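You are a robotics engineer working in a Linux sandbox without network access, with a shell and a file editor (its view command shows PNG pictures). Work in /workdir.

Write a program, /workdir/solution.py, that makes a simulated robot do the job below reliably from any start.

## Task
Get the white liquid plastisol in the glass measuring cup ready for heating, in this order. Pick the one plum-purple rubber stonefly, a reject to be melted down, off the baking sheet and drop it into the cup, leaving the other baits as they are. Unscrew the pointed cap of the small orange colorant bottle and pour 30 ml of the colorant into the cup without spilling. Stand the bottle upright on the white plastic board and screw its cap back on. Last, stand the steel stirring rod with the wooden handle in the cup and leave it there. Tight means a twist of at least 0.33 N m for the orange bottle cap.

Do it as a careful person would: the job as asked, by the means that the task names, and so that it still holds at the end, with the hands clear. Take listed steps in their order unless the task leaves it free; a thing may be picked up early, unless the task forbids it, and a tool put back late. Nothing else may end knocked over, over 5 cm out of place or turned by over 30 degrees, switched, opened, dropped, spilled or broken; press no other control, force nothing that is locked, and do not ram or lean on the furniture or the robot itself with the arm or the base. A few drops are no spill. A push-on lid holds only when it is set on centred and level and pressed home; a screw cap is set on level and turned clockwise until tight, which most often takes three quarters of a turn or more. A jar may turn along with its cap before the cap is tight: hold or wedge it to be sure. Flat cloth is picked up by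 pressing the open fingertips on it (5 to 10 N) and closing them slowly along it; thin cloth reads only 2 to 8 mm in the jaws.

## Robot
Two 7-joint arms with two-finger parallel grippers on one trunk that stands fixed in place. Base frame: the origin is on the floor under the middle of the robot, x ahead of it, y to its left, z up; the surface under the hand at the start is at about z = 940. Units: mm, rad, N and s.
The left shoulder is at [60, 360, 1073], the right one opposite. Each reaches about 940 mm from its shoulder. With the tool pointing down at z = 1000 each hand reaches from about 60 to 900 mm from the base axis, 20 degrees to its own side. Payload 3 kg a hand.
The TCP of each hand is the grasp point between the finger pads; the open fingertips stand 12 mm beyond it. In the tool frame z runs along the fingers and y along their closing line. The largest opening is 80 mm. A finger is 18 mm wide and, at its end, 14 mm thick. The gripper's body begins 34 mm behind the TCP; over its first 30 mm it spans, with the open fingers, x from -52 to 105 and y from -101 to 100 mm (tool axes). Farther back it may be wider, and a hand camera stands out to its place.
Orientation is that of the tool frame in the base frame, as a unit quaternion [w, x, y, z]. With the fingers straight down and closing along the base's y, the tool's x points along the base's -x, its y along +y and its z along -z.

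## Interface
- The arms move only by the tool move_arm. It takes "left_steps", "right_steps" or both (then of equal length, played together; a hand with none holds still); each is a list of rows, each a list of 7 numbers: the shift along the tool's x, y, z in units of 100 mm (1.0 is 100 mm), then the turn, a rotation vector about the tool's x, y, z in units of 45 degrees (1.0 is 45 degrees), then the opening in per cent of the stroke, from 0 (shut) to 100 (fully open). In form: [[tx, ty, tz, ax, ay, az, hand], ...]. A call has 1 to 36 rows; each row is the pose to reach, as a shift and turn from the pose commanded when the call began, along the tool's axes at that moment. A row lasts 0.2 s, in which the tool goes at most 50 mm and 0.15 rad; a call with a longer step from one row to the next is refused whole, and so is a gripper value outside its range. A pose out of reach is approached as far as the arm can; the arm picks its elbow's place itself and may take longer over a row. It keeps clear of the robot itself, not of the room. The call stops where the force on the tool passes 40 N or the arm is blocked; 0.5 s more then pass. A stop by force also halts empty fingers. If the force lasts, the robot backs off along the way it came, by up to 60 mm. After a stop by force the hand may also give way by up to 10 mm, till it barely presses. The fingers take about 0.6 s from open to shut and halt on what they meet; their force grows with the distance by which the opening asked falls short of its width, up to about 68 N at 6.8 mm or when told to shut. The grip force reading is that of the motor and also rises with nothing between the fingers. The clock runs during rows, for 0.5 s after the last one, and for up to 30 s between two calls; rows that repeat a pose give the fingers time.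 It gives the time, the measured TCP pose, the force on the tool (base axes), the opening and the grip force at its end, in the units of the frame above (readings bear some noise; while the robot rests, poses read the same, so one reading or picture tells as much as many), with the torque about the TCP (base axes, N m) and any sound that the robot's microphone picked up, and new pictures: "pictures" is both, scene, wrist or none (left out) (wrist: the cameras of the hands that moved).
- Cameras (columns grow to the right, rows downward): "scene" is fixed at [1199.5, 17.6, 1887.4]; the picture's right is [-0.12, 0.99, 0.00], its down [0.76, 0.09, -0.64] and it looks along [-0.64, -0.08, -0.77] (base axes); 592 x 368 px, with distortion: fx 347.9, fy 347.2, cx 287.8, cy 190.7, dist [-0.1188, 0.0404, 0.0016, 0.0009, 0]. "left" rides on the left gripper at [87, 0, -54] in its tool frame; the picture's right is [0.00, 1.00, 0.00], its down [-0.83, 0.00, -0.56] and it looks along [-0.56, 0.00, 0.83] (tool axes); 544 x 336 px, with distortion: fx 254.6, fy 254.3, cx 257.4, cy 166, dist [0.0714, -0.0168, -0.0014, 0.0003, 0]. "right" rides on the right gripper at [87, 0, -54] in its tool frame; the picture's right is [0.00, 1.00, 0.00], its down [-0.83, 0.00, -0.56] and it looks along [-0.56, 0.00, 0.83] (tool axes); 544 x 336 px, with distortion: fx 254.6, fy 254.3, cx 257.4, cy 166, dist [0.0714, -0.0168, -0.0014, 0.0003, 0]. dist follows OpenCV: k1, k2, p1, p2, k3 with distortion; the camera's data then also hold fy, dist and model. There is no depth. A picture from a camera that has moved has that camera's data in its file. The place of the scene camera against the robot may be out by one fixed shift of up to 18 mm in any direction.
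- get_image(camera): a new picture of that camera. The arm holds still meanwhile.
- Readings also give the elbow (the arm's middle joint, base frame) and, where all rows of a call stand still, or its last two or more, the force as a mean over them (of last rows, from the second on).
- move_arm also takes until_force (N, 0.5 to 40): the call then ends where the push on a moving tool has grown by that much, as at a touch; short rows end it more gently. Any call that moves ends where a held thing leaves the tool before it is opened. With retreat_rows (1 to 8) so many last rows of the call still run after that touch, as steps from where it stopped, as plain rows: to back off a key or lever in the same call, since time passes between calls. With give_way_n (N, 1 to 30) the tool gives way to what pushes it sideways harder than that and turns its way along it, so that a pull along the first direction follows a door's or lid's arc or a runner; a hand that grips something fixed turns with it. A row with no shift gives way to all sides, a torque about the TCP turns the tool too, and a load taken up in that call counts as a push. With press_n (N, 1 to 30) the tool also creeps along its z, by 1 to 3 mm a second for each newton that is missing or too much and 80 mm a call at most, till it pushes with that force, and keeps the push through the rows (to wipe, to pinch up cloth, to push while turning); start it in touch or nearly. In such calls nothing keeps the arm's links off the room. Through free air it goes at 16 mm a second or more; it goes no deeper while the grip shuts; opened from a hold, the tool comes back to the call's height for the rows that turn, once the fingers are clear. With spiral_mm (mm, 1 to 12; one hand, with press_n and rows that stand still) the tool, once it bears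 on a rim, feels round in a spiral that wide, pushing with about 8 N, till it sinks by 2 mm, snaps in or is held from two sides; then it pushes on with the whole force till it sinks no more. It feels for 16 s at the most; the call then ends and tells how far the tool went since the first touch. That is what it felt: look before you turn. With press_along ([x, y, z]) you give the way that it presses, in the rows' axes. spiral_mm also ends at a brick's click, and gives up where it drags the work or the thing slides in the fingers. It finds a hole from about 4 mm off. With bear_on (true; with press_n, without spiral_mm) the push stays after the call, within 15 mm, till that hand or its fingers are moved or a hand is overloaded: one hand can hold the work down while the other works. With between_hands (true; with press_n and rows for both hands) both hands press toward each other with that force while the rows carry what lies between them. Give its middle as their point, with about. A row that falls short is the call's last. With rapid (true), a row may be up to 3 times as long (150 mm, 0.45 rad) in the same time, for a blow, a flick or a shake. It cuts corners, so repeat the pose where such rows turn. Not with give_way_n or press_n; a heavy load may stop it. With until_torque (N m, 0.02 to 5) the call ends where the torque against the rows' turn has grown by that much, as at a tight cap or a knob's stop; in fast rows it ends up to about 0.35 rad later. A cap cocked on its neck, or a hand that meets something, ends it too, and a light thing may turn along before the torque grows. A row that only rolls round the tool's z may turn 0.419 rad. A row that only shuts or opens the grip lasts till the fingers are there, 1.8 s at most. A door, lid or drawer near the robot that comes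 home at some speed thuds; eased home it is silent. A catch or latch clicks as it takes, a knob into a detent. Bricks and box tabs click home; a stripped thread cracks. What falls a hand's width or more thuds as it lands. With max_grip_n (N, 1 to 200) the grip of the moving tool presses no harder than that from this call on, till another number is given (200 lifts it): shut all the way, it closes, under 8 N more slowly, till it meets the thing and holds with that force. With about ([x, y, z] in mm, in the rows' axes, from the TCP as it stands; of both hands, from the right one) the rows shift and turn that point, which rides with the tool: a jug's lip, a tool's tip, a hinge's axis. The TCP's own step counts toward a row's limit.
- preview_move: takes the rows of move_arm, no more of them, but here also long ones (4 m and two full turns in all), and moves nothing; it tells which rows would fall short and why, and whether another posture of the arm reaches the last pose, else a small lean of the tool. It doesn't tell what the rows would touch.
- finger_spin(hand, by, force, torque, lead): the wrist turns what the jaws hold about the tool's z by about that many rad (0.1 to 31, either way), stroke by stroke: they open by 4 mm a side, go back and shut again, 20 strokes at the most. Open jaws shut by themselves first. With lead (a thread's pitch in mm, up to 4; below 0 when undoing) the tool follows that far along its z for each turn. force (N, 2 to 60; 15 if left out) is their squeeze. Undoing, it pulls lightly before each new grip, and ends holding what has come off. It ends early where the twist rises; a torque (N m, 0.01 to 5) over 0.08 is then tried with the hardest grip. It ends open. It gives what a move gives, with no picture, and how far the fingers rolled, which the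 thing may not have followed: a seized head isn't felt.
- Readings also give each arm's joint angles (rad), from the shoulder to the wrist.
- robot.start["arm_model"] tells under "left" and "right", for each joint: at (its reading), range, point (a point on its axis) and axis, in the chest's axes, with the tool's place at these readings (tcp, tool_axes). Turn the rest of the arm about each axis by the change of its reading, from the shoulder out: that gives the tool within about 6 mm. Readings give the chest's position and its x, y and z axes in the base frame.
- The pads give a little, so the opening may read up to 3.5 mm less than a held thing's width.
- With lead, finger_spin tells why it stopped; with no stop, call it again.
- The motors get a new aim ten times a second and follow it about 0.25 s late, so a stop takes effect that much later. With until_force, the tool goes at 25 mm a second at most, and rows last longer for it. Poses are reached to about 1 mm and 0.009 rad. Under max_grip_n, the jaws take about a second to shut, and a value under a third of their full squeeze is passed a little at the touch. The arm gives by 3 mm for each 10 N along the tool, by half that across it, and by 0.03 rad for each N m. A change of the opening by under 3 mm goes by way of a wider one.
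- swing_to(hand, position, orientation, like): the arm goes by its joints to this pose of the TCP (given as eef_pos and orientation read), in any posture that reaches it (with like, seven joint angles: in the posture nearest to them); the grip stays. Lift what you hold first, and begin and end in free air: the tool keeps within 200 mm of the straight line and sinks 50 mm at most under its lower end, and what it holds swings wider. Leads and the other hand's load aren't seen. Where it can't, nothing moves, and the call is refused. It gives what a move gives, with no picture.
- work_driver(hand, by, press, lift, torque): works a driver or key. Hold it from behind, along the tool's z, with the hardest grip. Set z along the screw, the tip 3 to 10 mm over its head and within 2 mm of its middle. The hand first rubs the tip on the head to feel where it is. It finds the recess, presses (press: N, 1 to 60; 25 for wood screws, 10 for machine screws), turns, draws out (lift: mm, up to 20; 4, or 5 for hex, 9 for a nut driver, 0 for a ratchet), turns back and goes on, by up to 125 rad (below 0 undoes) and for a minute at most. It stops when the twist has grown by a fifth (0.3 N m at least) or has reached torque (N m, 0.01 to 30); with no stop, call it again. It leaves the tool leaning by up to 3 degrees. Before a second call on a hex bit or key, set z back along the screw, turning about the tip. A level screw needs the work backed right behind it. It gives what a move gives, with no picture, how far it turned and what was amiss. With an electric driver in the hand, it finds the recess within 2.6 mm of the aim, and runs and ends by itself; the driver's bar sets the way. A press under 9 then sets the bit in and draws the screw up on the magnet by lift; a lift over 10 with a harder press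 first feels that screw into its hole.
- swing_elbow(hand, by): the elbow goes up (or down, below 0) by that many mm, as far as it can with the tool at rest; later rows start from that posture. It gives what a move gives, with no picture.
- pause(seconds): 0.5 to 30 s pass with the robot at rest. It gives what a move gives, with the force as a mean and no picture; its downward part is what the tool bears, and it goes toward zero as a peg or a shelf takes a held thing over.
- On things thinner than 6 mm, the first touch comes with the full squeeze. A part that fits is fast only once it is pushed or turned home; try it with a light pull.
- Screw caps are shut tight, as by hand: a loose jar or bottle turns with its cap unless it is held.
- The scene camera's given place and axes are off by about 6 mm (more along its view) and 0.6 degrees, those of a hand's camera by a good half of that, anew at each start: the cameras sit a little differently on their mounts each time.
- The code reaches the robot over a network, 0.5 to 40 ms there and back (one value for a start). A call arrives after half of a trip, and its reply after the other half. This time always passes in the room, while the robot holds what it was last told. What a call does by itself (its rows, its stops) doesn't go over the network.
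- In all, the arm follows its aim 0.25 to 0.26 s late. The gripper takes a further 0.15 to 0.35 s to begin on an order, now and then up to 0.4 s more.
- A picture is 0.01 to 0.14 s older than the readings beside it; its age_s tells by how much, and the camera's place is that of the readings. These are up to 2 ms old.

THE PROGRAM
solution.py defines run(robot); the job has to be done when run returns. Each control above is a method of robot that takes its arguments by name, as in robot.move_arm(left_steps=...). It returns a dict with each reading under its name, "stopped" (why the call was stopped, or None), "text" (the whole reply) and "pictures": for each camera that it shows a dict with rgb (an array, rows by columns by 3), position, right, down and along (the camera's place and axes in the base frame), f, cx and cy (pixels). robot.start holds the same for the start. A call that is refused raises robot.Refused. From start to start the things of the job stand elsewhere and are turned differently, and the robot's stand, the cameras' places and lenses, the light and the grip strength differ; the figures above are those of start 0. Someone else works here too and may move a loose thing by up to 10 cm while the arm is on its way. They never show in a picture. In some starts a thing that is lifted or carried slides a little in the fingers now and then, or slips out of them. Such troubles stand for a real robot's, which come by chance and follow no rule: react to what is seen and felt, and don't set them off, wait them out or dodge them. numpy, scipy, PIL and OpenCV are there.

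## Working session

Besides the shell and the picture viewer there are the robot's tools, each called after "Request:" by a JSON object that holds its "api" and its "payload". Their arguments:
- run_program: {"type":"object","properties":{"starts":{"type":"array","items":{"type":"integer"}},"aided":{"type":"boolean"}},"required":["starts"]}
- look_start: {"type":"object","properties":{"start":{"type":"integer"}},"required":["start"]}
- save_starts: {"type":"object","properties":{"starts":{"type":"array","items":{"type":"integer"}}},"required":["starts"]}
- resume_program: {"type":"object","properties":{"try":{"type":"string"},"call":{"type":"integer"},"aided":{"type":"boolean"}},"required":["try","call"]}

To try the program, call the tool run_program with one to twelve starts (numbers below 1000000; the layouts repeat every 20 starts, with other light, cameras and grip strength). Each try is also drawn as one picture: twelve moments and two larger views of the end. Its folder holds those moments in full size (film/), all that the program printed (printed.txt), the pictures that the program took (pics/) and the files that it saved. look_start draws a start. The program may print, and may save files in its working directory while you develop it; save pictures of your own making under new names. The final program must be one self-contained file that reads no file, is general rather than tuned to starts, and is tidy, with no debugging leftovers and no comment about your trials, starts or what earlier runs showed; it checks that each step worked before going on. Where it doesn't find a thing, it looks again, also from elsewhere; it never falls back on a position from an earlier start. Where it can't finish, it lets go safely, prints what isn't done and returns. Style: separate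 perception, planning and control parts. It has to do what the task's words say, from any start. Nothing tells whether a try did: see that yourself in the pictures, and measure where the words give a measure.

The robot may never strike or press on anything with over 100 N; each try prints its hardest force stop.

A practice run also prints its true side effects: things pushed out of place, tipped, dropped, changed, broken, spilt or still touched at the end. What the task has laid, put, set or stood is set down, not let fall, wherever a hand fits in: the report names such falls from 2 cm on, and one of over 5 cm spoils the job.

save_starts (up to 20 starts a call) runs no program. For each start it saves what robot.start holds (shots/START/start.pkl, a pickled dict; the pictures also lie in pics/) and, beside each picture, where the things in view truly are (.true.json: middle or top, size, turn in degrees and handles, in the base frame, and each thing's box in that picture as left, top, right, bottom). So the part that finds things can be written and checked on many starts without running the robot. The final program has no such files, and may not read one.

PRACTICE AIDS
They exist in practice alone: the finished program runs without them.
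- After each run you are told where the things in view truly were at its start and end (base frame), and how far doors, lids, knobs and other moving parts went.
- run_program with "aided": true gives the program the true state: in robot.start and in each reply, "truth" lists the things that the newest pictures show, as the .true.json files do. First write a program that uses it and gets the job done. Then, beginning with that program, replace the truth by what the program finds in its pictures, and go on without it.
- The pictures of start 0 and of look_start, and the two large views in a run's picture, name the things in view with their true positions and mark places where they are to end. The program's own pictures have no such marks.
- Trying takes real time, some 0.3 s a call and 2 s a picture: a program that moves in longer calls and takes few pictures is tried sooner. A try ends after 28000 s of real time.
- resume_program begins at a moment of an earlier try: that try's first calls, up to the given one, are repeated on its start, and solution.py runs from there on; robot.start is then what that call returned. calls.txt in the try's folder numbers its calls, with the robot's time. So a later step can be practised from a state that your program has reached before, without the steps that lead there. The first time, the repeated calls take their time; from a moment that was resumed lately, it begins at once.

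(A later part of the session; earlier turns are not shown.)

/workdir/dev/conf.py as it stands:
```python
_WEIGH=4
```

```bash
cd /workdir; cat src/p3_hand.py; cat dev/foot.py
```

```text
# ========================================= Control ==========================================

ROW_TIME = 0.2


class Setback(Exception):
    """Something did not go as planned."""


class Rig:
    """The robot and its newest readings."""

    def __init__(self, robot):
        self.robot, self.reading = robot, dict(robot.start)

    def call(self, control, **arguments):
        try:
            reply = getattr(self.robot, control)(**arguments)
        except self.robot.Refused as refusal:
            raise Setback(f"{control} was refused: {refusal}") from refusal
        self.reading.update(reply)
        return reply


class Hand:
    """One arm with its gripper and its camera."""

    def __init__(self, rig, side):
        self.rig, self.side = rig, side
        self.model = ArmModel(rig.reading, side)
        self.mount_error, self.opening, self.near_yaw = np.zeros(6), WIDE_OPEN, 0.0
        self.rest = None        # the pose in which what the fingers hold can be set down

    def read(self, name):
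        return np.array(self.rig.reading[f"{self.side}_{name}"], float)

    @property
    def gap(self):
        return float(self.read("finger_gap"))

    @property
    def position(self):
        return self.read("eef_pos")

    @property
    def axes(self):
        return Rotation.from_quat(np.roll(self.read("orientation"), -1)).as_matrix()

    @property
    def pose(self):
        axes = self.axes
        yaw = self.near_yaw + wrap(bearing(axes[:, 1]) - np.pi / 2 - self.near_yaw)
        return Pose(self.position, yaw, float(np.arctan2(axes[2, 0], -axes[2, 2])))

    def holds(self, width):
        """Whether the fingers are shut on a thing of that width, for which their pads give a little."""
        return abs(self.gap - width + 0.8) < 2.8

    def play(self, path, **options):
        """Play the poses, one a row. Returns why the robot stopped on the way, or None."""
        while path:
            position, axes, rows = self.position, self.axes, []
            for pose in path[:36]:
                turn = Rotation.from_matrix(axes.T @ pose.axes).as_rotvec()
                if np.linalg.norm(turn) > 2.0:
                    break
                rows.append(np.r_[(pose.position - position) @ axes / 100, turn / deg(45), 100 * self.opening / WIDE_OPEN].tolist())
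            reply = self.rig.call("move_arm", **{f"{self.side}_steps": rows}, **options)
            self.near_yaw, path = path[len(rows) // 2].yaw, path[len(rows):]
            if reply["stopped"]:
                return reply["stopped"]
        return None

    def line(self, poses, speed, turn_speed):
        path = [self.pose]
        for pose in poses:
            last = path[-1]
            time = max(np.linalg.norm(pose.position - last.position) / speed,
                       np.hypot(pose.yaw - last.yaw, pose.tilt - last.tilt) / turn_speed)
            count = int(time / ROW_TIME) + 1
            path += [last.towards(pose, (row + 1) / count) for row in range(count)]
        return path[1:] + path[-1:]

    def move(self, *poses, speed=210.0, turn_speed=0.6, slack=8.0):
        """Go through the poses on straight lines, ending within slack of the last."""
        stop = self.play(self.line(poses, speed, turn_speed))
        miss = np.linalg.norm(self.position - poses[-1].position)
        if stop or miss > slack:
            raise Setback(f"the {self.side} hand ended {miss:.0f} mm short ({stop or 'out of reach'})")

    def reach(self, *poses, **speeds):
        """Move, and then make up for the small miss that a long move leaves."""
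        self.move(*poses, **speeds)
        for _ in range(3):
            if np.linalg.norm(self.position - poses[-1].position) > 0.7:
                self.move(poses[-1])

    def swing(self, pose, joints):
        """Go by the joints to the pose, into the posture nearest to the given one."""
        orientation = np.roll(Rotation.from_matrix(pose.axes).as_quat(), 1)
        reply = self.rig.call("swing_to", hand=self.side, position=pose.position.tolist(),
                              orientation=orientation.tolist(), like=joints.tolist())
        self.near_yaw = pose.yaw
        if reply["stopped"]:
            raise Setback(f"the {self.side} arm was stopped ({reply['stopped']})")

    def feel(self, *poses, force=4.0, speed=20.0, turn_speed=0.2):
        """Go slowly through the poses till the hand touches something; returns whether it did."""
        stop = self.play(self.line(poses, speed, turn_speed), until_force=force)
        if stop and "force" not in stop:
            raise Setback(f"the {self.side} hand was stopped ({stop})")
        return bool(stop)

    def spiral(self, force, width):
        """Press along the fingers and feel round for a hole."""
        self.rig.call("move_arm", **{f"{self.side}_steps": [[0.0] * 6 + [100 * self.opening / WIDE_OPEN]] * 3},
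                      press_n=force, spiral_mm=width)

    def grip(self, opening, force=200.0):
        """Bring the fingers to the opening (0 shuts them on what is there); returns their gap."""
        self.opening = opening
        self.rig.call("move_arm", **{f"{self.side}_steps": [[0.0] * 6 + [100 * opening / WIDE_OPEN]]}, max_grip_n=force)
        return self.gap

    def release(self, opening):
        """Ease the grip and then open it in two steps, so that the pads do not flick what they held."""
        self.grip(min(self.grip(0.0, 4.0) + 6, opening))
        if opening > self.opening + 3:
            self.grip(opening)

    def spin(self, by, force, torque):
        """Turn a cap along its thread; returns the robot's account of it and how far the fingers rolled."""
        reply = self.rig.call("finger_spin", hand=self.side, by=by, force=force, torque=torque, lead=np.copysign(3.0, by))
        self.near_yaw = self.model.outward(self.position) + self.model.mirror * self.read("joint angles")[6]
        return reply["text"], float(reply["fingers rolled"])

    def look(self):
        return View(self.rig.call("get_image", camera=self.side)["pictures"][self.side], self.gap, self.mount_error)

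    def rise(self, z=TRAVEL_Z):
        if self.position[2] < z - 5:
            self.move(self.pose.at(z), speed=150.0, slack=8.0 + max(z - TRAVEL_Z, 0))

    def look_from(self, place, yaw, tilt):
        self.rise()
        self.move(camera_pose(place, yaw, tilt), slack=60.0)
        return self.look()

    def look_down(self, place):
        return self.look_from(place, *plan_look_down(self.model, place, self.pose.yaw))

    def park(self):
        """Take the arm out of the other's way, with its elbow up."""
        rest = Pose(np.array([450.0, self.model.mirror * 360.0, TABLE_Z + 330]), 0.0)
        if np.linalg.norm(self.position - rest.position) > 20:
            self.rise(TRAVEL_Z + 110)
            self.swing(rest, self.model.solve(rest))

    def pinch(self, grip, force, sounding=0.0):
        """Lower the fingers to the grip, or to the surface within sounding under it, and shut them gently.

        Returns their gap, or None if they came down on something.
        """
        self.reach(grip.moved(30 * UP), speed=120.0)
        if self.feel(grip.moved(-sounding * UP), force=3.0, speed=10.0):
            if self.position[2] > grip.position[2] + 3:
                return None
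            self.move(self.pose.moved(1.2 * UP))
        self.rest = self.pose
        return self.grip(0.0, force)

    def set_down(self):
        """Put what the fingers hold on its resting place, and leave it there."""
        rest, self.rest = self.rest, None
        if rest is not None and self.gap > 1.5:
            if apart(self.position, rest.position) > 15 or abs(self.pose.yaw - rest.yaw) > 0.1:
                self.rise(np.clip(self.position[2] + 130, TRAVEL_Z, TRAVEL_Z + 145))
                self.move(rest.at(self.position[2]), speed=150.0)
            self.move(rest.at(min(self.position[2], rest.position[2] + 70)), speed=120.0)
            self.feel(rest.moved(-6 * UP), force=2.5, speed=20.0)
            self.release(min(self.gap + 20, WIDE_OPEN))
        self.rise()



# ---------------- dev footer ----------------
import time as _time, pickle as _pickle, json as _json, sys as _sys, traceback as _tb
np.set_printoptions(precision=2,suppress=True,linewidth=200)
_LOG=open('log.txt','w'); _S={'n':0,'t0':_time.time(),'clock':0}
_print=print
def _w(*a): _print('[%d %.0fs %.0f]'%(_S['n'],_S['clock'],_time.time()-_S['t0']),*a,file=_LOG,flush=True)
def print(*a): _w('PRINT',*a); _print(*a)
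def _short(x):
    if isinstance(x,(tuple,list)): return [_short(y) for y in x][:5]
    if isinstance(x,np.ndarray) and x.size>7: return 'med %.2f'%np.median(x)
    if isinstance(x,float): return round(float(x),2)
    return x
def _spy(name):
    f=globals()[name]
    def g(*a,**k):
        r=f(*a,**k); _w(' ',name,_short(r)); return r
    globals()[name]=g
for _n in 'find_mount_error find_cup find_cup_handle find_level added_volume find_tub find_board find_fly shows_fly_in_fingers find_rod standing_rod_score find_bottle find_in_fingers find_standing_bottle plan_stand plan_gauge clearest_rod_grip plan_rod_place'.split(): _spy(_n)
_feel,_grip,_spin,_fit=Hand.feel,Hand.grip,Hand.spin,Solid.fit
def _f(self,*p,**k):
    r=_feel(self,*p,**k); _w('  feel',self.side,r,self.position,'to end',self.position-p[-1].position,'F',self.read('contact_force')); return r
def _g(self,*a):
    r=_grip(self,*a); _w('  grip',self.side,a,r); return r
def _s(self,*a):
    r=_spin(self,*a); _w('  spin',a,r[1],self.position,self.gap); return r
Hand.feel,Hand.grip,Hand.spin=_f,_g,_s
_WEIGH=0
_leave=Job.leave_gauge
def _l(self):
    if _WEIGH:
        ws=[-1000*self.rig.call('pause',seconds=30)['left_mean force'][2] for _ in range(_WEIGH)]; _w('W',np.array(ws),'ml %.1f'%((1087-np.mean(ws))/9.81))
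    _leave(self)
Job.leave_gauge=_l
_SHORT={'plum stonefly':'fly','orange colorant bottle':'bottle','orange bottle cap':'cap','stirring rod':'rod','measuring cup':'cup'}
_call=Rig.call
def _logged(self,control,**k):
    r=_call(self,control,**k); _S['n']+=1; _S['clock']=r.get('clock',_S['clock'])
    extra=[l for l in r['text'].split('\n') if l and not l.startswith(('left_','right_','chest','clock','left joints','right joints','stops so far','hardest press'))]
    if extra and control!='get_image': _w('  !',control,[e[:150] for e in extra])
    if abs(r.get('left_elbow',[0,0])[1])>480: _w('  elbow',control,r['left_elbow'])
    if control=='get_image':
        side=k['camera']; out=[]
        for t in r.get('truth',[]):
            if t['name'] in _SHORT:
                c=np.array(t['centre']); s='%s %s y%d t%d'%(_SHORT[t['name']],c.astype(int),t['yaw'],t['tilt'])
                for h in ('left','right'):
                    p=np.array(self.reading[h+'_eef_pos']); R=Rotation.from_quat(np.roll(self.reading[h+'_orientation'],-1)).as_matrix()
                    if np.linalg.norm(c-p)<110 and t['name']!='measuring cup': s+=' %s%s'%(h[0],((c-p)@R).round(1))
                out.append(s)
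        _w('  pic',side,'gap',self.reading[side+'_finger_gap'],' | '.join(out))
    return r
Rig.call=_logged
def _state(job):
    d={k:v for k,v in job.__dict__.items() if k not in('rig','left','right')}
    return _pickle.dumps((_plain(d),{h.side:(h.mount_error,h.opening,h.near_yaw,_plain(h.rest)) for h in (job.left,job.right)},{k:v for k,v in job.rig.reading.items() if k not in('pictures','truth')},_S['n']))
def _plain(x):
    if isinstance(x,dict): return {k:_plain(v) for k,v in x.items() if k!='survey_views'}
    if hasattr(x,'__dataclass_fields__'): return ('__dc',type(x).__name__,_plain(x.__dict__))
    return x
def _unplain(x):
    if isinstance(x,dict): return {k:_unplain(v) for k,v in x.items()}
    if isinstance(x,tuple) and len(x)==3 and isinstance(x[0],str) and x[0]=='__dc': return globals()[x[1]](**_unplain(x[2]))
    return x
_NAMES=['survey','drop_fly','open_bottle','pour','stand_bottle','close_bottle','stand_rod']
_RESUME=None; _ONLY=None
exec(open('/workdir/dev/conf.py').read())
def _wrap(name):
    f=getattr(Job,name)
    def g(self):
        if _RESUME and _NAMES.index(name)<_NAMES.index(_RESUME[1]): return
        if _ONLY and name not in _ONLY: return
        _w('=== step',name); open('state_%s.pkl'%name,'wb').write(_state(self))
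        try: f(self)
        except Setback: raise
        except Exception: _w(_tb.format_exc()); raise
    setattr(Job,name,g)
for _n in _NAMES: _wrap(_n)
if _RESUME:
    _init=Job.__init__
    def _resumed(self,robot):
        d,hands,reading,n=_pickle.load(open('/workdir/runs/%s/state_%s.pkl'%_RESUME,'rb'))
        class R:
            start={**reading,**robot.start}; Refused=robot.Refused
            def __getattr__(s,k): return getattr(robot,k)
        _init(self,R()); self.__dict__.update(_unplain(d)); _S['n']=n
        for h in (self.left,self.right): h.mount_error,h.opening,h.near_yaw,r=hands[h.side]; h.rest=_unplain(r)
    Job.__init__=_resumed
```

```bash
cd /workdir; sed -n 1,290p src/p4_job.py
```

```text
# ========================================== The job ==========================================

# Where each camera looks from to search the work top: its place, and the hand's yaw and tilt in degrees.
VIEWPOINTS = {
    "left": [((400, 170, 1330), 0, 25), ((520, 200, 1300), 75, 25), ((600, 230, 1270), 0, 5), ((560, 260, 1290), -80, 20)],
    "right": [((430, -175, 1330), 0, 25), ((500, -230, 1300), 90, 25), ((620, -250, 1310), 0, 5), ((560, -180, 1290), -70, 20)],
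}
SEARCH_STEPS = [(0, 0, 0), (0, 0, 80), (0, 110, 40), (110, 0, 40), (0, -110, 40), (-110, 0, 40)]
LOOK_Z = TABLE_Z + 288.0
HANDOVER_Z = TABLE_Z + 195.0
COLORANT_ML, CAP_TORQUE = 30.0, 0.5


def persist(step, tries=4):
    """Run the step, again after a setback."""
    for attempt in range(tries):
        try:
            return step()
        except Setback as setback:
            if attempt == tries - 1:
                raise
            print(f"Trying again: {setback}.")


class Job:
    """The steps of the job and what is known of the things."""

    def __init__(self, robot):
        self.rig = Rig(robot)
        self.left, self.right = Hand(self.rig, "left"), Hand(self.rig, "right")
        self.cup = self.cup_handle = self.board = self.tub = self.fly = self.bottle = self.rod = self.stand = None
        self.survey_views, self.snags = {}, []

    def other(self, hand):
        return self.right if hand is self.left else self.left

    def obstacles(self, with_bottle=True):
        posts = cup_posts(self.cup, self.cup_handle)
        if self.tub is not None:
            posts.append(post(self.tub, TUB_RADIUS, TUB_HEIGHT))
        if with_bottle:
            posts.append(post(self.bottle, BOTTLE_RADIUS, self.bottle[2] - TABLE_Z + BOTTLE_HEIGHT))
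        return posts

    def let_go(self):
        """Set down whatever the hands hold, and take them out of the way."""
        left, right = self.left, self.right
        steps = [right.park, left.set_down, left.park, right.set_down, right.park]
        if right.rest is None:
            steps.insert(0, lambda: right.release(CAP_OPENING))
        for step in steps:
            try:
                step()
            except Setback as setback:
                print(f"While letting go: {setback}.")

    # ---- Looking ----

    @staticmethod
    def views(hand, near):
        """Views down from the place near, if there is one, and from round it; then from the viewpoints."""
        for step in SEARCH_STEPS if near is not None else ():
            place = np.clip(near + step, [330, -450, LOOK_Z], [720, 450, LOOK_Z + 140])
            if hand.model.solve(camera_pose(place, *plan_look_down(hand.model, place, hand.pose.yaw))) is not None:
                yield hand.look_down(place)
        for place, yaw, tilt in VIEWPOINTS[hand.side]:
            yield hand.look_from(place, deg(yaw), deg(tilt))

    def search(self, name, find, hands, near=None):
        """What find makes of the first new view that shows the thing, and that view."""
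        for hand in hands:
            if len(hands) > 1:
                self.other(hand).park()
            for view in self.views(hand, near):
                found = find(view)
                if found is not None:
                    return found, view
        raise Setback(f"{name} is not to be seen")

    def recall(self, name, find, side, order):
        """What find makes of the survey's views, or else of new ones."""
        for index in order:
            found = find(self.survey_views[side][index])
            if found is not None:
                return found
        hand = self.left if side == "left" else self.right
        found, _ = self.search(name, find, (hand, self.other(hand)))
        self.other(hand).park()
        return found

    def survey(self):
        """Calibrate both hand cameras and find the things that the arms must keep clear of."""
        for hand in (self.right, self.left):
            self.other(hand).park()
            hand.opening = 0.0
            views = list(self.views(hand, None))
            error = find_mount_error(views)
            hand.mount_error = np.zeros(6) if error is None else error
            for view in views:
                view.correct(hand.mount_error)
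            self.survey_views[hand.side] = views
        self.tub = find_tub(self.survey_views["left"][2])
        self.board = self.recall("the board", find_board, "right", (2, 0, 1, 3))
        self.bottle = self.recall("the bottle", find_bottle, "right", (0, 1, 3))
        self.right.park()
        sightings = [find_cup(view) for views in self.survey_views.values() for view in views[:2]]
        self.cup = max(sightings, key=lambda found: found[1])[0]
        self.measure_cup()

    def measure_cup(self, height=320.0):
        """Find the cup's axis and handle from straight above; returns the view."""
        for _ in range(4):
            view = self.left.look_down(self.cup + height * UP)
            axis = clear_cup(view, self.cup, 160.0)
            if axis is not None and apart(axis, self.cup) < 35:
                self.cup, self.cup_handle = axis, find_cup_handle(view, axis)
                return view
            if axis is None:
                axis, _ = self.search("the cup", clear_cup, (self.left,))
            self.cup = axis
        raise Setback("the cup is not to be seen from above")

    def follow_cup(self, pose_over_cup):
        """Bring the left hand to its pose over the cup, wherever the cup now stands; returns the view from there."""
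        hand = self.left
        for _ in range(4):
            pose = pose_over_cup()
            hand.reach(pose, speed=110.0, turn_speed=0.3)
            view = hand.look()
            if shows_cup_at(view, self.cup):
                return view
            sightings = []
            for side in (-70, 70):
                hand.move(pose.moved(side * pose.axes[:, 1] + 70 * UP), speed=110.0, slack=40.0)
                sightings.append(find_cup(hand.look(), self.cup, 140.0))
            self.cup = max(sightings, key=lambda found: found[1])[0]
        raise Setback("the cup is not under the hand")

    # ---- The stonefly ----

    def drop_fly(self):
        self.fly = self.recall("the plum stonefly", self.find_fly, "left", (2, 1, 0, 3))
        persist(self.carry_fly, 6)

    def find_fly(self, view):
        return find_fly(view, self.cup)

    def carry_fly(self):
        hand = self.left
        hand.set_down()
        hand.grip(FLY_OPENING)
        if hand.pinch(self.hover_over_fly(), 20.0, sounding=9.0) is None:
            raise Setback("the fingers came down on something beside the stonefly")
        hand.move(hand.pose.moved(30 * UP), speed=100.0)
        if not shows_fly_in_fingers(hand.look()):
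            raise Setback("the stonefly is not in the fingers")
        self.measure_cup()
        yaw = hand.pose.yaw
        if not shows_fly_in_fingers(self.follow_cup(lambda: Pose(self.cup + (CUP_HEIGHT + 40) * UP, yaw))):
            raise Setback("the stonefly has slipped out of the fingers")
        if hand.feel(hand.pose.at(TABLE_Z + CUP_HEIGHT - 22), speed=25.0):
            raise Setback("the hand met the cup")
        hand.grip(FLY_OPENING)
        if shows_fly_in_fingers(self.measure_cup()):
            raise Setback("the stonefly clings to the fingers")
        hand.rest = None

    def hover_over_fly(self):
        """Bring the open fingers close over the fly, following it if it lies elsewhere; returns the grip."""
        hand, clutter = self.left, []
        for _ in range(6):
            grip = plan_fly_grip(hand.model, self.fly, self.obstacles() + clutter)
            if grip is None:
                raise Setback("there is no room to grip the stonefly")
            hover = grip.moved(45 * UP)
            if apart(hand.position, hover.position) > 15 or abs(hand.pose.yaw - hover.yaw) > 0.3:
                hand.rise()
                hand.move(hover.at(TRAVEL_Z))
            hand.move(hover, speed=150.0)
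            view = hand.look()
            seen = self.find_fly(view)
            if seen is None:
                self.fly, _ = self.search("the plum stonefly", self.find_fly, (hand,), at_height(self.fly.point, LOOK_Z))
                clutter = []
                continue
            settled = apart(seen.point, self.fly.point) < 2.5 and abs(np.sin(seen.yaw - self.fly.yaw)) < 0.2
            self.fly, clutter = seen, [post(point, 1.0, 12.0) for point in find_clutter(view, seen)]
            if settled and clearance(hand_balls(grip, FLY_OPENING), self.obstacles() + clutter) > 0:
                return grip.moved(at_height(seen.point - grip.position, 0))
        raise Setback("the stonefly cannot be made out steadily")

    # ---- Opening the bottle ----

    def open_bottle(self):
        self.left.park()
        self.choose_stand((1, -1))
        persist(self.hand_bottle_over)
        persist(self.unscrew, 3)

    def choose_stand(self, hand_sides):
        self.board, _ = self.search("the board", find_board, (self.right,), self.board.point + [-60, 10, 400])
        stand = plan_stand(self.left.model, self.board, self.obstacles(with_bottle=False), hand_sides)
        if stand is None:
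            raise Setback("the cup leaves the arm no room to stand the bottle on the board")
        self.stand = stand

    def hand_bottle_over(self):
        """The right hand lifts the bottle by its cap, and the left hand takes its body."""
        left, right, hold = self.left, self.right, self.stand.pose.at(HANDOVER_Z)
        left.park()
        right.set_down()
        self.take_bottle_by_cap()
        offer = Pose(hold.position + (CAP_GRIP - BODY_GRIP) * UP, right.model.unwound(hold.yaw - np.pi / 2, hold.position))
        right.move(right.pose.at(offer.position[2]), speed=120.0)
        right.reach(offer, speed=160.0)
        if not right.holds(2 * CAP_RADIUS):
            raise Setback("the bottle has slipped out of the fingers")
        hold = Pose(right.position - (CAP_GRIP - BODY_GRIP) * UP, hold.yaw, hold.tilt)
        waiting, before = hold.shifted([50, 0, -150]), hold.shifted([0, 0, -70])
        left.swing(*plan_level_wait(left.model, self.stand.hand_side))
        left.opening = WIDE_OPEN
        left.move(waiting)
        left.reach(before, speed=120.0)
        left.reach(hold, speed=70.0)
        left.grip(0.0)
        if not left.holds(2 * BOTTLE_RADIUS):
            left.release(WIDE_OPEN)
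            left.move(before, waiting)
            raise Setback("the left hand has not got the bottle")
        left.rest, right.rest = self.stand.pose, None

    def take_bottle_by_cap(self):
        """Find the bottle from two opposite sides, which cancels the camera's error, and grip its cap from above."""
        hand, found = self.right, []
        hand.opening = CAP_OPENING
        for yaw in deg([190, 10, 190, 10, 100]):
            hover = Pose(self.bottle + (BOTTLE_HEIGHT + 26) * UP, yaw)
            hand.move(hover.at(max(hand.position[2], TRAVEL_Z)), hover)
            base = find_bottle(hand.look(), self.bottle, 130.0)
            found = found + [base] if base is not None and apart(base, self.bottle) < 25 else []
            if base is None:
                base, _ = self.search("the bottle", find_bottle, (hand,))
            self.bottle = base
            if len(found) > 1 and apart(found[-1], found[-2]) < 9:
                break
        else:
            raise Setback("the bottle cannot be made out steadily")
        self.bottle = np.mean(found[-2:], axis=0)
        grip = Pose(self.bottle + CAP_GRIP * UP, hand.pose.yaw)
        hand.reach(grip.moved(40 * UP), speed=80.0)
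        if hand.feel(grip, speed=25.0):
            raise Setback("the fingers came down on the bottle")
        hand.rest = grip
        hand.grip(0.0)
        if not hand.holds(2 * CAP_RADIUS):
            raise Setback("the fingers have not got the bottle's cap")

    def bottle_in_hand(self):
        """The base and the axis of the bottle in the left hand's axes."""
        hand, base, axis = self.left, np.array([-BODY_GRIP, 0, 0]), np.array([1.0, 0, 0])
        if not hand.holds(2 * BOTTLE_RADIUS):
            raise Setback("the bottle has slipped out of the fingers")
        seen_base, seen_axis, share = find_in_fingers(hand.look(), hand.position, hand.axes, base, axis)
        if share < 0.35:
            return base, axis
        mouth = seen_base + MOUTH_HEIGHT * seen_axis
        axis = seen_axis if abs(seen_axis[2]) > deg(7) else axis
        return mouth - MOUTH_HEIGHT * axis, axis

    def unscrew(self):
        """Turn the cap off with the right hand, and lift it clear of the neck."""
        left, right = self.left, self.right
        right.grip(CAP_OPENING - 10)
        on_cap = Pose(right.position, right.model.unwound(left.pose.yaw, right.position))
        right.move(on_cap)
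        account, _ = right.spin(-12.0, 40.0, 1.0)
        if "come off" not in account:
            right.grip(CAP_OPENING)
            right.move(on_cap.moved(70 * UP))
            base, axis = self.bottle_in_hand()
            on_cap = Pose(left.pose.point(base + (CAP_GRIP + 1) * axis), on_cap.yaw)
            right.reach(on_cap.moved(40 * UP), on_cap, speed=60.0)
            raise Setback("the cap has not come off")
        right.opening = 0.0
        right.rest = Pose(self.board.point - 60 * board_directions(left.model, self.board)[0] + 14 * UP, deg(20))
        right.move(right.pose.moved(35 * UP), speed=60.0)
        if not right.holds(2 * CAP_RADIUS):
            raise Setback("the cap is not in the fingers")

    # ---- Pouring ----
```

```bash
cd /workdir; sed -n 290,540p src/p4_job.py; cat dev/lg.py
```

```text
    # ---- Pouring ----

    def wait_with_cap(self):
        self.right.move(Pose(self.board.point + [-90, -130, 290], deg(20)), slack=60.0)

    def pour(self):
        hand = self.left
        self.wait_with_cap()
        base, axis = self.bottle_in_hand()
        yaw = hand.model.outward(self.cup) + self.stand.hand_side * deg(100)

        def tipped(pitch):
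            return pour_pose(self.cup, yaw, deg(pitch), base, axis)

        def tip_out(volume):
            stop = hand.play([tipped(pitch) for pitch in plan_tipping(volume)])
            if stop:
                hand.move(tipped(READY_PITCH), turn_speed=0.7)
                raise Setback(f"the pouring hand was stopped ({stop})")

        hand.move(hand.pose.moved(20 * UP), tipped(20).moved(40 * UP), tipped(45), tipped(60), speed=150.0)
        level = persist(lambda: self.ready_to_pour(tipped), 3)
        tip_out(COLORANT_ML)
        poured = None
        if level is not None:
            self.rig.call("pause", seconds=2.0)
            poured = added_volume(level, find_level(self.right.look(), self.cup))
        print("The level in the cup cannot be read." if poured is None else f"The level in the cup has risen by {poured:.1f} ml.")
        if poured is not None and poured < COLORANT_ML - 4:
            print("Pouring the rest.")
            tip_out(COLORANT_ML - 1 - poured)
        self.leave_gauge()
        hand.move(tipped(60), tipped(45), tipped(20).moved(40 * UP), self.stand.pose.at(HANDOVER_Z), speed=150.0)

    def ready_to_pour(self, tipped):
        """Tip the bottle over the cup till it nearly runs, and watch the level with the right camera; returns it, or None."""
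        left, right, level = self.left, self.right, None
        self.follow_cup(lambda: tipped(READY_PITCH))
        swept = swept_balls(left.model, [tipped(pitch) for pitch in (60, READY_PITCH, 107)], left.read("joint angles"), left.gap)
        gauge = plan_gauge(right.model, self.cup, self.cup_handle, self.obstacles(with_bottle=False), swept)
        if gauge is not None:
            try:
                right.move(gauge.moved(110 * UP), slack=20.0)
                right.reach(gauge, speed=120.0)
                level = find_level(right.look(), self.cup)
            except Setback:
                self.leave_gauge()
        if not shows_cup_at(left.look(), self.cup):
            self.leave_gauge()
            raise Setback("the cup is no longer under the bottle")
        return level

    def leave_gauge(self):
        self.right.rise(TRAVEL_Z + 60)
        self.wait_with_cap()

    # ---- Closing the bottle ----

    def stand_bottle(self):
        hand = self.left
        if self.lower_bottle() < self.board.point[2] - 7:
            hand.rise(HANDOVER_Z)
            hand.move(plan_level_wait(hand.model, self.stand.hand_side)[0], speed=150.0)
            self.choose_stand((self.stand.hand_side,))
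            self.wait_with_cap()
            self.lower_bottle()
        hand.release(2 * BOTTLE_RADIUS + 6)
        self.rig.call("pause", seconds=1.0)
        hand.grip(0.0, 6.0)
        hand.grip(0.0)
        seen = find_standing_bottle(hand.look(), at_height(hand.position, self.board.point[2]))
        if not hand.holds(2 * BOTTLE_RADIUS):
            raise Setback("the bottle is not standing between the fingers")
        along_pads = heading(hand.pose.yaw)
        depth = 0.0 if seen is None else (seen - hand.position) @ along_pads
        self.bottle = at_height(hand.position + depth * along_pads, self.board.point[2])

    def lower_bottle(self):
        """Lower the bottle upright over its place till it meets something; returns the height of its base."""
        hand, stand = self.left, self.stand.pose
        hand.move(stand.at(HANDOVER_Z), speed=150.0)
        base, axis = self.bottle_in_hand()
        standing = Pose.placing(base, at_height(stand.position, self.board.point[2]), stand.yaw,
                                stand.tilt + np.clip(np.arctan2(axis[2], axis[0]), -0.12, 0.12))
        hand.move(standing.moved(22 * UP), speed=90.0)
        if not hand.feel(standing.moved(-18 * UP), speed=15.0):
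            raise Setback("the bottle has not met the board")
        hand.rest = hand.pose
        return hand.pose.point(base)[2]

    def close_bottle(self):
        left, right = self.left, self.right
        persist(self.screw_cap_on, 3)
        right.grip(CAP_OPENING)
        right.move(right.pose.moved(60 * UP), speed=100.0)
        right.park()
        left.release(WIDE_OPEN)
        left.rest = None
        back = left.pose.shifted([0, 0, -12])
        left.move(back, back.at(TRAVEL_Z + 50), speed=100.0)
        left.move(plan_level_wait(left.model, self.stand.hand_side)[0])
        left.park()
        self.search("the capped bottle on the board", lambda view: find_bottle(view, self.bottle, 30.0), (right,),
                    self.bottle + [-30, -60, 360])
        right.park()

    def screw_cap_on(self):
        left, right = self.left, self.right
        if right.rest is None:
            self.unscrew()
        if not right.holds(2 * CAP_RADIUS):
            raise Setback("the cap has slipped out of the fingers")
        over = Pose(self.bottle + (BOTTLE_HEIGHT + 20) * UP, right.model.unwound(left.pose.yaw + deg(10), self.bottle))
        right.rise(over.position[2])
        right.move(over.moved(40 * UP), over)
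        self.seat_cap(over)
        right.release(32.0)
        right.rest = None
        right.reach(right.pose.at(self.bottle[2] + CAP_GRIP + 2.5))
        account, rolled = right.spin(14.0, 25.0, CAP_TORQUE)
        if "rose to the torque" not in account or rolled < 3.0:
            raise Setback("the cap has not gone on straight and tight")

    def seat_cap(self, over):
        """Feel the height of the mouth with the cap held off centre, then feel the cap down over the neck."""
        hand, lowest = self.right, self.bottle[2] + CAP_GRIP - 8
        beside = over.shifted([0, 6, 0])
        hand.reach(beside.at(self.bottle[2] + CAP_GRIP + 19), speed=60.0)
        if not hand.feel(beside.at(lowest), force=2.0, speed=8.0):
            raise Setback("the cap has not met the bottle")
        mouth = hand.position[2]
        for x, y in ((0, 0), (4, 0), (-4, 0), (0, 4), (0, -4)):
            aim = over.shifted([x, y, 0])
            hand.move(hand.pose.at(mouth + 3))
            hand.reach(aim.at(mouth + 3))
            hand.feel(aim.at(lowest), force=2.0, speed=8.0)
            if hand.position[2] > mouth - 3:
                hand.spiral(force=5.0, width=4.0)
            if hand.position[2] < mouth - 3:
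                return
        raise Setback("the cap does not go over the neck")

    # ---- The rod ----

    def stand_rod(self):
        self.rod = self.recall("the rod", find_rod, "left", (0, 1, 2, 3))
        persist(self.carry_rod, 7)
        self.left.park()

    def carry_rod(self):
        hand = self.left
        hand.set_down()
        self.measure_cup()
        way = self.choose_rod_grip(HANDLE_WAYS)
        if way is None:
            self.shift_rod()
            way = self.choose_rod_grip(HANDLE_WAYS)
        if way is None:
            raise Setback("there is no room to grip the rod's handle")
        grip = self.take_rod(way, ROD_HANDLE_WIDTH)
        hand.rise(TRAVEL_Z + 60)
        self.measure_cup(400.0)
        if not hand.holds(ROD_HANDLE_WIDTH):
            raise Setback("the rod has slipped out of the fingers")
        path = plan_rod_entry(hand.model, self.cup, self.cup_handle, self.rod, grip)
        if path is None:
            raise Setback("the arm cannot bring the rod into the cup")
        self.lower_rod(*path)
        hand.grip(ROD_OPENING)
        hand.rest = None
        self.rig.call("pause", seconds=1.0)
        hand.move(hand.pose.shifted([0, 0, -70]), speed=90.0)
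        hand.move(Pose(hand.position + 110 * UP, hand.pose.yaw, deg(25)), slack=40.0)
        for offset in ((0, 0, 420), (0, 60, 440), (60, -30, 440)):
            if standing_rod_score(hand.look_down(self.cup + offset), self.cup) > 0.7:
                return
        raise Setback("the rod is not to be seen standing in the cup")

    def choose_rod_grip(self, ways):
        """Find the rod from straight above; returns the best of the ways to grip it, or None."""
        for _ in range(5):
            rod, view = self.search("the rod", find_rod, (self.left,), at_height(self.rod.point, LOOK_Z))
            settled, self.rod = apart(rod.point, self.rod.point) < 25, rod
            if settled:
                return clearest_rod_grip(self.left.model, rod, ways, self.obstacles() + self.snags, find_free_table(view))
        raise Setback("the rod cannot be made out steadily")

    def take_rod(self, way, width):
        """Grip the lying rod where it has that width; returns the hand's pose."""
        hand, grip = self.left, rod_grip(self.left.model, self.rod, *way)
        hand.rise()
        hand.opening = ROD_OPENING
        hand.move(grip.at(TRAVEL_Z))
        if hand.pinch(grip, 8.0) is None:
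            self.snags += [post(point, 20.0, SHEET_RIM) for point in fingertips(grip, ROD_OPENING)]
            raise Setback("the fingers came down on something beside the rod")
        if hand.holds(width):
            hand.grip(0.0)
        if not hand.holds(width):
            raise Setback("the rod is not where it was")
        return hand.pose

    def shift_rod(self):
        """Take the rod by its steel and lay it where its handle can be gripped."""
        hand = self.left
        free_table = find_free_table(hand.look_down(at_height(0.8 * self.cup + 0.2 * self.board.point, TABLE_Z + 380)))
        way = self.choose_rod_grip(STEEL_WAYS)
        laid = None if way is None else plan_rod_place(hand.model, self.rod, way, self.obstacles(), free_table)
        if laid is None:
            raise Setback("there is no room to shift the rod")
        height = self.take_rod(way, ROD_STEEL_WIDTH).position[2]
        self.rod, hand.rest = laid, rod_grip(hand.model, laid, *way).at(height)
        hand.set_down()

    def lower_rod(self, high, above, inside, leaning):
        """Feel the rod down to the cup's floor; if its shaft meets the rim first, slide it on along its length."""
        hand = self.left
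        hand.move(Pose(at_height(high.position, TRAVEL_Z + 110), high.yaw), high)
        hand.move(above, speed=100.0)
        hand.feel(inside, leaning, leaning.moved(-25 * UP), force=2.0, speed=25.0)
        if -6 < hand.position[2] - leaning.position[2] < 40:
            hand.feel(hand.pose.moved(25 * (0.5 * heading(leaning.yaw) - UP)), force=2.5, speed=15.0)
        if hand.position[2] > leaning.position[2] + 12:
            raise Setback("the rod does not go down into the cup")


def run(robot):
    job = Job(robot)
    steps = [("finding the things", job.survey),
             ("dropping the stonefly into the cup", job.drop_fly),
             ("unscrewing the cap", job.open_bottle),
             ("pouring the colorant", job.pour),
             ("standing the bottle on the board", job.stand_bottle),
             ("screwing the cap on", job.close_bottle),
             ("standing the rod in the cup", job.stand_rod)]
    for index, (_, step) in enumerate(steps):
        try:
            step()
        except Setback as setback:
            job.let_go()
            print(f"Not done: {'; '.join(name for name, _ in steps[index:])}. Reason: {setback}.")
            return
    print("Done.")
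import sys,re,glob
# compact log: drop unchanged truth entries
for d in sys.argv[1:]:
  for f in sorted(glob.glob('/workdir/runs/%s*/log.txt'%d)):
    print('#####',f.split('/')[-2]); last={}
    for l in open(f):
        l=l.rstrip().replace('np.float64','').replace('array','').replace('Lying','L').replace('point=','').replace('position=','')
        l=re.sub(r'(\d\.\d\d)\d+',r'\1',l); l=re.sub(r' +',' ',l)
        m=re.match(r'(.*pic \w+ gap [\d.-]+) ?(.*)',l)
        if m:
            out=[]
            for e in m.group(2).split(' | '):
                k=e.split(' ')[0]
                if last.get(k)!=e: out.append(e)
                last[k]=e
            if out: print(m.group(1),' | '.join(out))
        elif 'changed by as much' in l or 'dbg q' in l: pass
        else: print(l[:300])
```

```bash
cd /workdir; for s in 145 154; do grep -n -B8 -A6 "refused" runs/024_start$s/log.txt | cut -c1-260; echo; done; grep "\] W\|level in the cup" runs/024_*/log.txt | cut -c1-200
```

```text
41-[47 72s 150]   find_cup [array([452.02,  68.19, 940.  ]), 1.77]
42-[47 72s 150]   find_cup_handle 3.18
43-[47 72s 150]   shows_fly_in_fingers False
44-[47 72s 150] === step open_bottle
45-[51 80s 163]   pic right gap 0.0 fly [448  61 950] y58 t120 | cup [431  69 998] y1 t0 | bottle [ 566    5 1003] y-43 t0 | rod [339 141 948] y45 t0 | cap [ 566    5 1080] y-43 t0
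46-[51 80s 163]   find_board Lying(point=array([ 739.69, -255.7 ,  951.  ]), yaw=np.float64(2.356194490192345))
47-[51 80s 165]   plan_stand Stand(pose=Pose(position=array([ 673.93, -239.43, 1008.  ]), yaw=np.float64(2.1064289746685345), tilt=1.5707963267948966), joints=array([0.7 , 0.8 , 0.06, 1.36, 2.63, 0.64, 0.38]))
48-[52 84s 170]   ! move_arm ['right hand out of reach, approached as far as the arm can: row 10 (row 10: the arm is stretched; short by 4.0 mm and 0.052 rad)']
49:[52 84s 170] PRINT Trying again: move_arm was refused: row 1 steps farther than a row can; nothing moved.
50-[55 93s 183]   pic right gap 47.6 fly [448  61 950] y58 t120 | cup [431  69 998] y1 t0 | bottle [ 566    5 1003] y-43 t0 | rod [339 141 948] y45 t0 | cap [ 566    5 1080] y-43 t0 r[-0.6 -1.8 47.7]
51-[55 93s 184]   find_bottle [565.35   5.29 940.  ]
52-[58 100s 196]   pic right gap 47.6 fly [448  61 950] y58 t120 | cup [431  69 998] y1 t0 | bottle [ 566    5 1003] y-43 t0 | rod [339 141 948] y45 t0 | cap [ 566    5 1080] y-43 t0 r[-0.3  0.3 47.1]
53-[58 100s 196]   find_bottle [566.41   5.93 940.  ]
54-[61 104s 203]   feel right False [ 565.7    5.2 1070.7] to end [-0.18 -0.41 -0.3 ] F [ 1.  -0.3 -0.1]
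55-[62 106s 205]   grip right (0.0,) 23.2

43-[44 65s 114]   find_cup [array([423.26, 163.07, 940.  ]), 1.82]
44-[44 65s 114]   find_cup_handle 5.34
45-[44 65s 114]   shows_fly_in_fingers False
46-[44 65s 114] === step open_bottle
47-[48 73s 127]   pic right gap 0.0 fly [416 155 950] y61 t60 | cup [435 144 998] y125 t0 | bottle [ 506  -76 1003] y147 t0 | rod [339 211 948] y45 t0 | cap [ 506  -76 1080] y147 t0
48-[48 73s 127]   find_board Lying(point=array([ 742.36, -187.68,  951.  ]), yaw=np.float64(2.356194490192345))
49-[48 73s 129]   plan_stand Stand(pose=Pose(position=array([ 676.6 , -171.42, 1008.  ]), yaw=np.float64(2.081269848573125), tilt=1.5707963267948966), joints=array([0.61, 0.67, 0.06, 1.6 , 2.54, 0.77, 0.42]))
50-[49 76s 134]   ! move_arm ['right hand out of reach, approached as far as the arm can: row 6 (row 6: the arm is stretched; short by 6.0 mm and 0.122 rad)']
51:[49 76s 135] PRINT Trying again: move_arm was refused: row 1 steps farther than a row can; nothing moved.
52-[50 77s 137]   ! move_arm ['right hand out of reach, approached as far as the arm can: row 2 (row 2: the arm is stretched; short by 5.0 mm and 0.122 rad)']
53:[50 77s 137] PRINT Trying again: move_arm was refused: row 1 steps farther than a row can; nothing moved.
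54-[54 86s 153]   pic right gap 47.7 fly [416 155 950] y61 t60 | cup [435 144 998] y125 t0 | bottle [ 506  -76 1003] y147 t0 | rod [339 211 948] y45 t0 | cap [ 506  -76 1080] y147 t0 r[ 0.5 -0.7 46.6]
55-[54 86s 153]   find_bottle [507.11 -78.55 940.  ]
56-[57 93s 164]   pic right gap 47.7 fly [416 155 950] y61 t60 | cup [435 144 998] y125 t0 | bottle [ 506  -76 1003] y147 t0 | rod [339 211 948] y45 t0 | cap [ 506  -76 1080] y147 t0 r[-0.1  2.2 47.1]
57-[57 93s 164]   find_bottle [506.45 -75.02 940.  ]
58-[62 100s 174]   feel right False [ 507.4  -75.3 1071.6] to end [0.62 1.49 0.6 ] F [-0.2  0.5  0.1]
59-[63 102s 176]   grip right (0.0,) 22.9

runs/024_start141/log.txt:[91 175s 417] PRINT The level in the cup has risen by 30.3 ml.
runs/024_start141/log.txt:[95 297s 689] W [850. 760. 800. 800.] ml 29.0
runs/024_start142/log.txt:[97 198s 466] PRINT The level in the cup has risen by 26.7 ml.
runs/024_start142/log.txt:[101 320s 726] W [840. 800. 800. 830.] ml 27.5
runs/024_start143/log.txt:[91 186s 458] PRINT The level in the cup has risen by 29.1 ml.
runs/024_start143/log.txt:[95 308s 725] W [810. 840. 780. 820.] ml 28.0
runs/024_start145/log.txt:[93 196s 512] PRINT The level in the cup has risen by 33.0 ml.
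runs/024_start145/log.txt:[97 318s 780] W [780. 790. 780. 760.] ml 31.5
runs/024_start146/log.txt:[89 194s 457] PRINT The level in the cup has risen by 37.2 ml.
runs/024_start146/log.txt:[93 316s 716] W [820. 780. 720. 860.] ml 29.8
runs/024_start147/log.txt:[91 187s 488] PRINT The level in the cup has risen by 32.3 ml.
runs/024_start147/log.txt:[95 310s 792] W [700. 770. 770. 740.] ml 34.9
runs/024_start148/log.txt:[89 199s 432] PRINT The level in the cup has risen by 30.1 ml.
runs/024_start148/log.txt:[93 322s 701] W [790. 770. 790. 760.] ml 31.5
runs/024_start151/log.txt:[106 217s 467] PRINT The level in the cup has risen by 30.1 ml.
runs/024_start151/log.txt:[110 339s 771] W [810. 800. 740. 810.] ml 30.3
runs/024_start152/log.txt:[91 180s 420] PRINT The level in the cup has risen by 28.5 ml.
runs/024_start152/log.txt:[95 303s 692] W [790. 850. 800. 820.] ml 27.7
runs/024_start154/log.txt:[93 176s 408] PRINT The level in the cup has risen by 29.3 ml.
runs/024_start154/log.txt:[97 298s 679] W [790. 830. 760. 810.] ml 29.5
runs/024_start158/log.txt:[93 190s 462] PRINT The level in the cup has risen by 31.5 ml.
runs/024_start158/log.txt:[97 312s 757] W [810. 780. 800. 780.] ml 30.0
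runs/024_start159/log.txt:[102 208s 503] PRINT The level in the cup has risen by 29.4 ml.
runs/024_start159/log.txt:[106 330s 770] W [800. 810. 810. 730.] ml 30.5
```

```bash
cd /workdir; ls runs/024_start151; python3 dev/lg.py 024_start151 | sed -n '/open_bottle/,/step pour/p' | cut -c1-260
```

```text
calls.txt
film
film.png
log.txt
pics
printed.txt
solution.py
state_close_bottle.pkl
state_drop_fly.pkl
state_open_bottle.pkl
state_pour.pkl
state_stand_bottle.pkl
state_stand_rod.pkl
state_survey.pkl
[43 66s 114] === step open_bottle
[47 74s 126] find_board L(([ 742.39, -259.53, 951. ]), yaw=(2.35))
[47 74s 128] plan_stand Stand(pose=Pose(([ 657.54, -224.18, 1008. ]), yaw=(2.10), tilt=1.57), joints=([0.69, 0.73, 0.06, 1.49, 2.66, 0.69, 0.34]))
[51 87s 143] pic right gap 48.2 cap [ 380 -40 1080] y120 t0 r[ 1.1 -1.5 47.8]
[51 87s 144] find_bottle [379.17 -41.25 940. ]
[54 94s 155] pic right gap 48.2 cap [ 380 -40 1080] y120 t0 r[-1. 1.3 46.5]
[54 94s 155] find_bottle [381.93 -40.73 940. ]
[57 98s 162] feel right False [ 379.7 -41.3 1071.6] to end [-0.85 -0.31 0.6 ] F [0.1 0.1 0.5]
[58 100s 164] grip right (0.0,) 22.5
[59 102s 168] ! move_arm ['stopped in row 7 (right hand): the held thing left the tool; the commanded pose is now the measured one']
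[59 102s 168] PRINT Trying again: the right hand ended 1 mm short (stopped in row 7 (right hand): the held thing left the tool; the commanded pose is now the measured one).
[62 109s 177] pic right gap 48.1 bottle [ 379 -35 1003] y119 t0 | cap [ 379 -35 1080] y119 t0 r[-1.6 -6.1 46.6]
[62 109s 177] find_bottle [378.68 -35.6 940. ]
[65 116s 190] pic right gap 48.1 cap [ 379 -35 1080] y119 t0 r[-0.6 -0. 47.5]
[65 116s 190] find_bottle [380.63 -35.27 940. ]
[69 122s 200] feel right False [ 379. -36.3 1070.9] to end [-0.65 -0.86 -0.1 ] F [0.4 0.8 0.1]
[70 123s 203] grip right (0.0,) 22.9
[85 146s 251] grip left (0.0,) 42.4
[86 147s 253] grip right (38.0,) 37.8
[88 185s 332] ! finger_spin ['fingers rolled: -7.67', 'strokes: 3', 'stopped: it has come off its thread and is still held']
[88 185s 332] spin (-12.0, 40.0, 1.0) -7.67 [ 657.8 -223. 1219.6] 23.0
[89 186s 335] === step pour
```

```bash
cd /workdir; sed -n 56,62p runs/024_start151/calls.txt | cut -c1-400; cat runs/024_start151/printed.txt; python3 dev/lg.py 024_start147 | sed -n '/step stand_rod/,$p' | cut -c1-260
```

```text
56 96.0 s move_arm
57 98.5 s move_arm
58 99.6 s move_arm
59 101.8 s move_arm
60 105.7 s move_arm
61 108.8 s move_arm
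62 108.9 s get_image
Trying again: the right hand ended 1 mm short (stopped in row 7 (right hand): the held thing left the tool; the commanded pose is now the measured one).
The level in the cup has risen by 30.1 ml.
Done.
[143 434s 1172] === step stand_rod
[143 434s 1175] find_rod L(([345.24, 149.56, 948. ]), yaw=0.77)
[145 439s 1184] find_cup [([474.94, 117.53, 940. ]), 1.74]
[145 439s 1184] find_cup_handle 5.03
[147 441s 1192] find_rod L(([347.6 , 148.41, 948. ]), yaw=0.81)
[147 441s 1192] clearest_rod_grip [-42, 0.0, -0.14]
[150 452s 1210] feel left False [318.4 118.6 955.2] to end [-0.28 0.66 0.2 ] F [-0.3 0.8 -0.6]
[151 454s 1217] grip left (0.0, 8.0) 17.5
[152 456s 1220] grip left (0.0,) 17.1
[153 457s 1224] ! move_arm ['stopped in row 7 (left hand): the held thing left the tool; the commanded pose is now the measured one']
[153 457s 1224] PRINT Trying again: the left hand ended 89 mm short (stopped in row 7 (left hand): the held thing left the tool; the commanded pose is now the measured one).
[156 460s 1231] pic left gap 0.0 rod [366 180 948] y48 t0
[156 460s 1231] find_cup [([474.44, 117.03, 940. ]), 1.78]
[156 460s 1231] find_cup_handle 5.03
[158 462s 1239] find_rod L(([338.95, 152.02, 948. ]), yaw=0.82)
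[158 462s 1239] clearest_rod_grip [-42, 0.0, -0.14]
[164 476s 1260] feel left False [310.6 122.2 955. ] to end [0.29 0.9 0. ] F [-1.1 0.4 0.5]
[165 481s 1269] grip left (0.0, 8.0) 17.6
[166 482s 1273] grip left (0.0,) 16.9
[167 484s 1276] ! move_arm ['stopped in row 7 (left hand): the held thing left the tool; the commanded pose is now the measured one']
[167 484s 1276] PRINT Trying again: the left hand ended 81 mm short (stopped in row 7 (left hand): the held thing left the tool; the commanded pose is now the measured one).
[170 487s 1282] pic left gap 0.0 rod [365 179 948] y47 t0
[170 487s 1282] find_cup [([474.44, 117.03, 940. ]), 1.78]
[170 487s 1282] find_cup_handle 5.03
[172 488s 1289] find_rod L(([336.46, 151.41, 948. ]), yaw=0.79)
[172 488s 1290] clearest_rod_grip [-42, 0.0, -0.14]
[177 501s 1308] feel left False [307.2 122. 955.1] to end [0.18 0.54 0.1 ] F [ 0.1 -0.2 -0.1]
[178 504s 1313] grip left (0.0, 8.0) 17.7
[179 505s 1315] grip left (0.0,) 17.3
[182 509s 1326] pic left gap 17.3 rod [ 535 220 1203] y60 t33 l[-79.3 0.5 17.7]
[182 509s 1326] find_cup [([474.44, 117.03, 940. ]), 1.75]
[182 509s 1326] find_cup_handle 5.03
[185 521s 1357] feel left True [ 446.4 57.1 1121.9] to end [ 0.33 -0.12 19.63] F [ 0.2 -0.2 -0.9]
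[186 522s 1360] feel left True [ 446.6 57.5 1121.8] to end [ -5.16 -10.89 24.9 ] F [-0.4 0. 1.1]
[187 523s 1362] grip left (34.0,) 34.1
[192 528s 1371] pic left gap 34.1 rod [ 460 87 1035] y63 t51
[192 528s 1372] standing_rod_score 0.92
[193 532s 1376] PRINT Done.
```

```bash
cd /workdir; grep -h "  ! " runs/024_*/log.txt runs/023_*/log.txt | sed 's/^\[[^]]*\] *//' | sed 's/[0-9.]\+/N/g' | sort | uniq -c | sort -rn | cut -c1-260; grep -l "left the tool" runs/*/log.txt
```

```text
     53 ! move_arm ["stopped in row N (left hand): the force on the tool changed by as much as was asked; the commanded pose now lies on the row's line, as far along as t"]
     26 ! move_arm ["stopped in row N (right hand): the force on the tool changed by as much as was asked; the commanded pose now lies on the row's line, as far along as t"]
     15 ! finger_spin ['fingers rolled: -N', 'strokes: N', 'stopped: it has come off its thread and is still held']
     14 ! finger_spin ['fingers rolled: N', 'strokes: N', 'stopped: the twist at the wrist rose to the torque asked for']
      8 ! move_arm ["stopped in row N (left hand): the force on the tool changed by as much as was asked; the commanded pose now lies on the row's line, as far along as th"]
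      6 ! move_arm ["stopped in row N (right hand): the force on the tool changed by as much as was asked; the commanded pose now lies on the row's line, as far along as "]
      5 ! move_arm ['stopped in row N (left hand): the held thing left the tool; the commanded pose is now the measured one']
      4 ! move_arm ['right hand out of reach, approached as far as the arm can: row N (row N: the arm is stretched; short by N mm and N rad)']
      2 ! move_arm ['the right tool went since the first touch: [N, N, N]']
      1 ! move_arm ['the right tool went since the first touch: [N, N, -N]']
      1 ! move_arm ['the right tool went since the first touch: [N, -N, -N]']
      1 ! move_arm ['the right tool went since the first touch: [N, -N, -N]', 'stopped in row N (right hand): it sank and bears again, or is held from two sides; the commanded pose is now the measured one']
      1 ! move_arm ['the right tool went since the first touch: [-N, -N, -N]']
      1 ! move_arm ['stopped in row N (right hand): the held thing left the tool; the commanded pose is now the measured one']
      1 ! move_arm ['left hand out of reach, approached as far as the arm can: row N (row N: the arm would meet the other arm; short by N mm and N rad)']
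      1 ! finger_spin ['the left forearm leant on something, up to N N', 'fingers rolled: N', 'strokes: N', 'stopped: the twist at the wrist rose to the torque asked for']
runs/023_start120/log.txt
runs/024_start146/log.txt
runs/024_start147/log.txt
runs/024_start148/log.txt
runs/024_start151/log.txt
```

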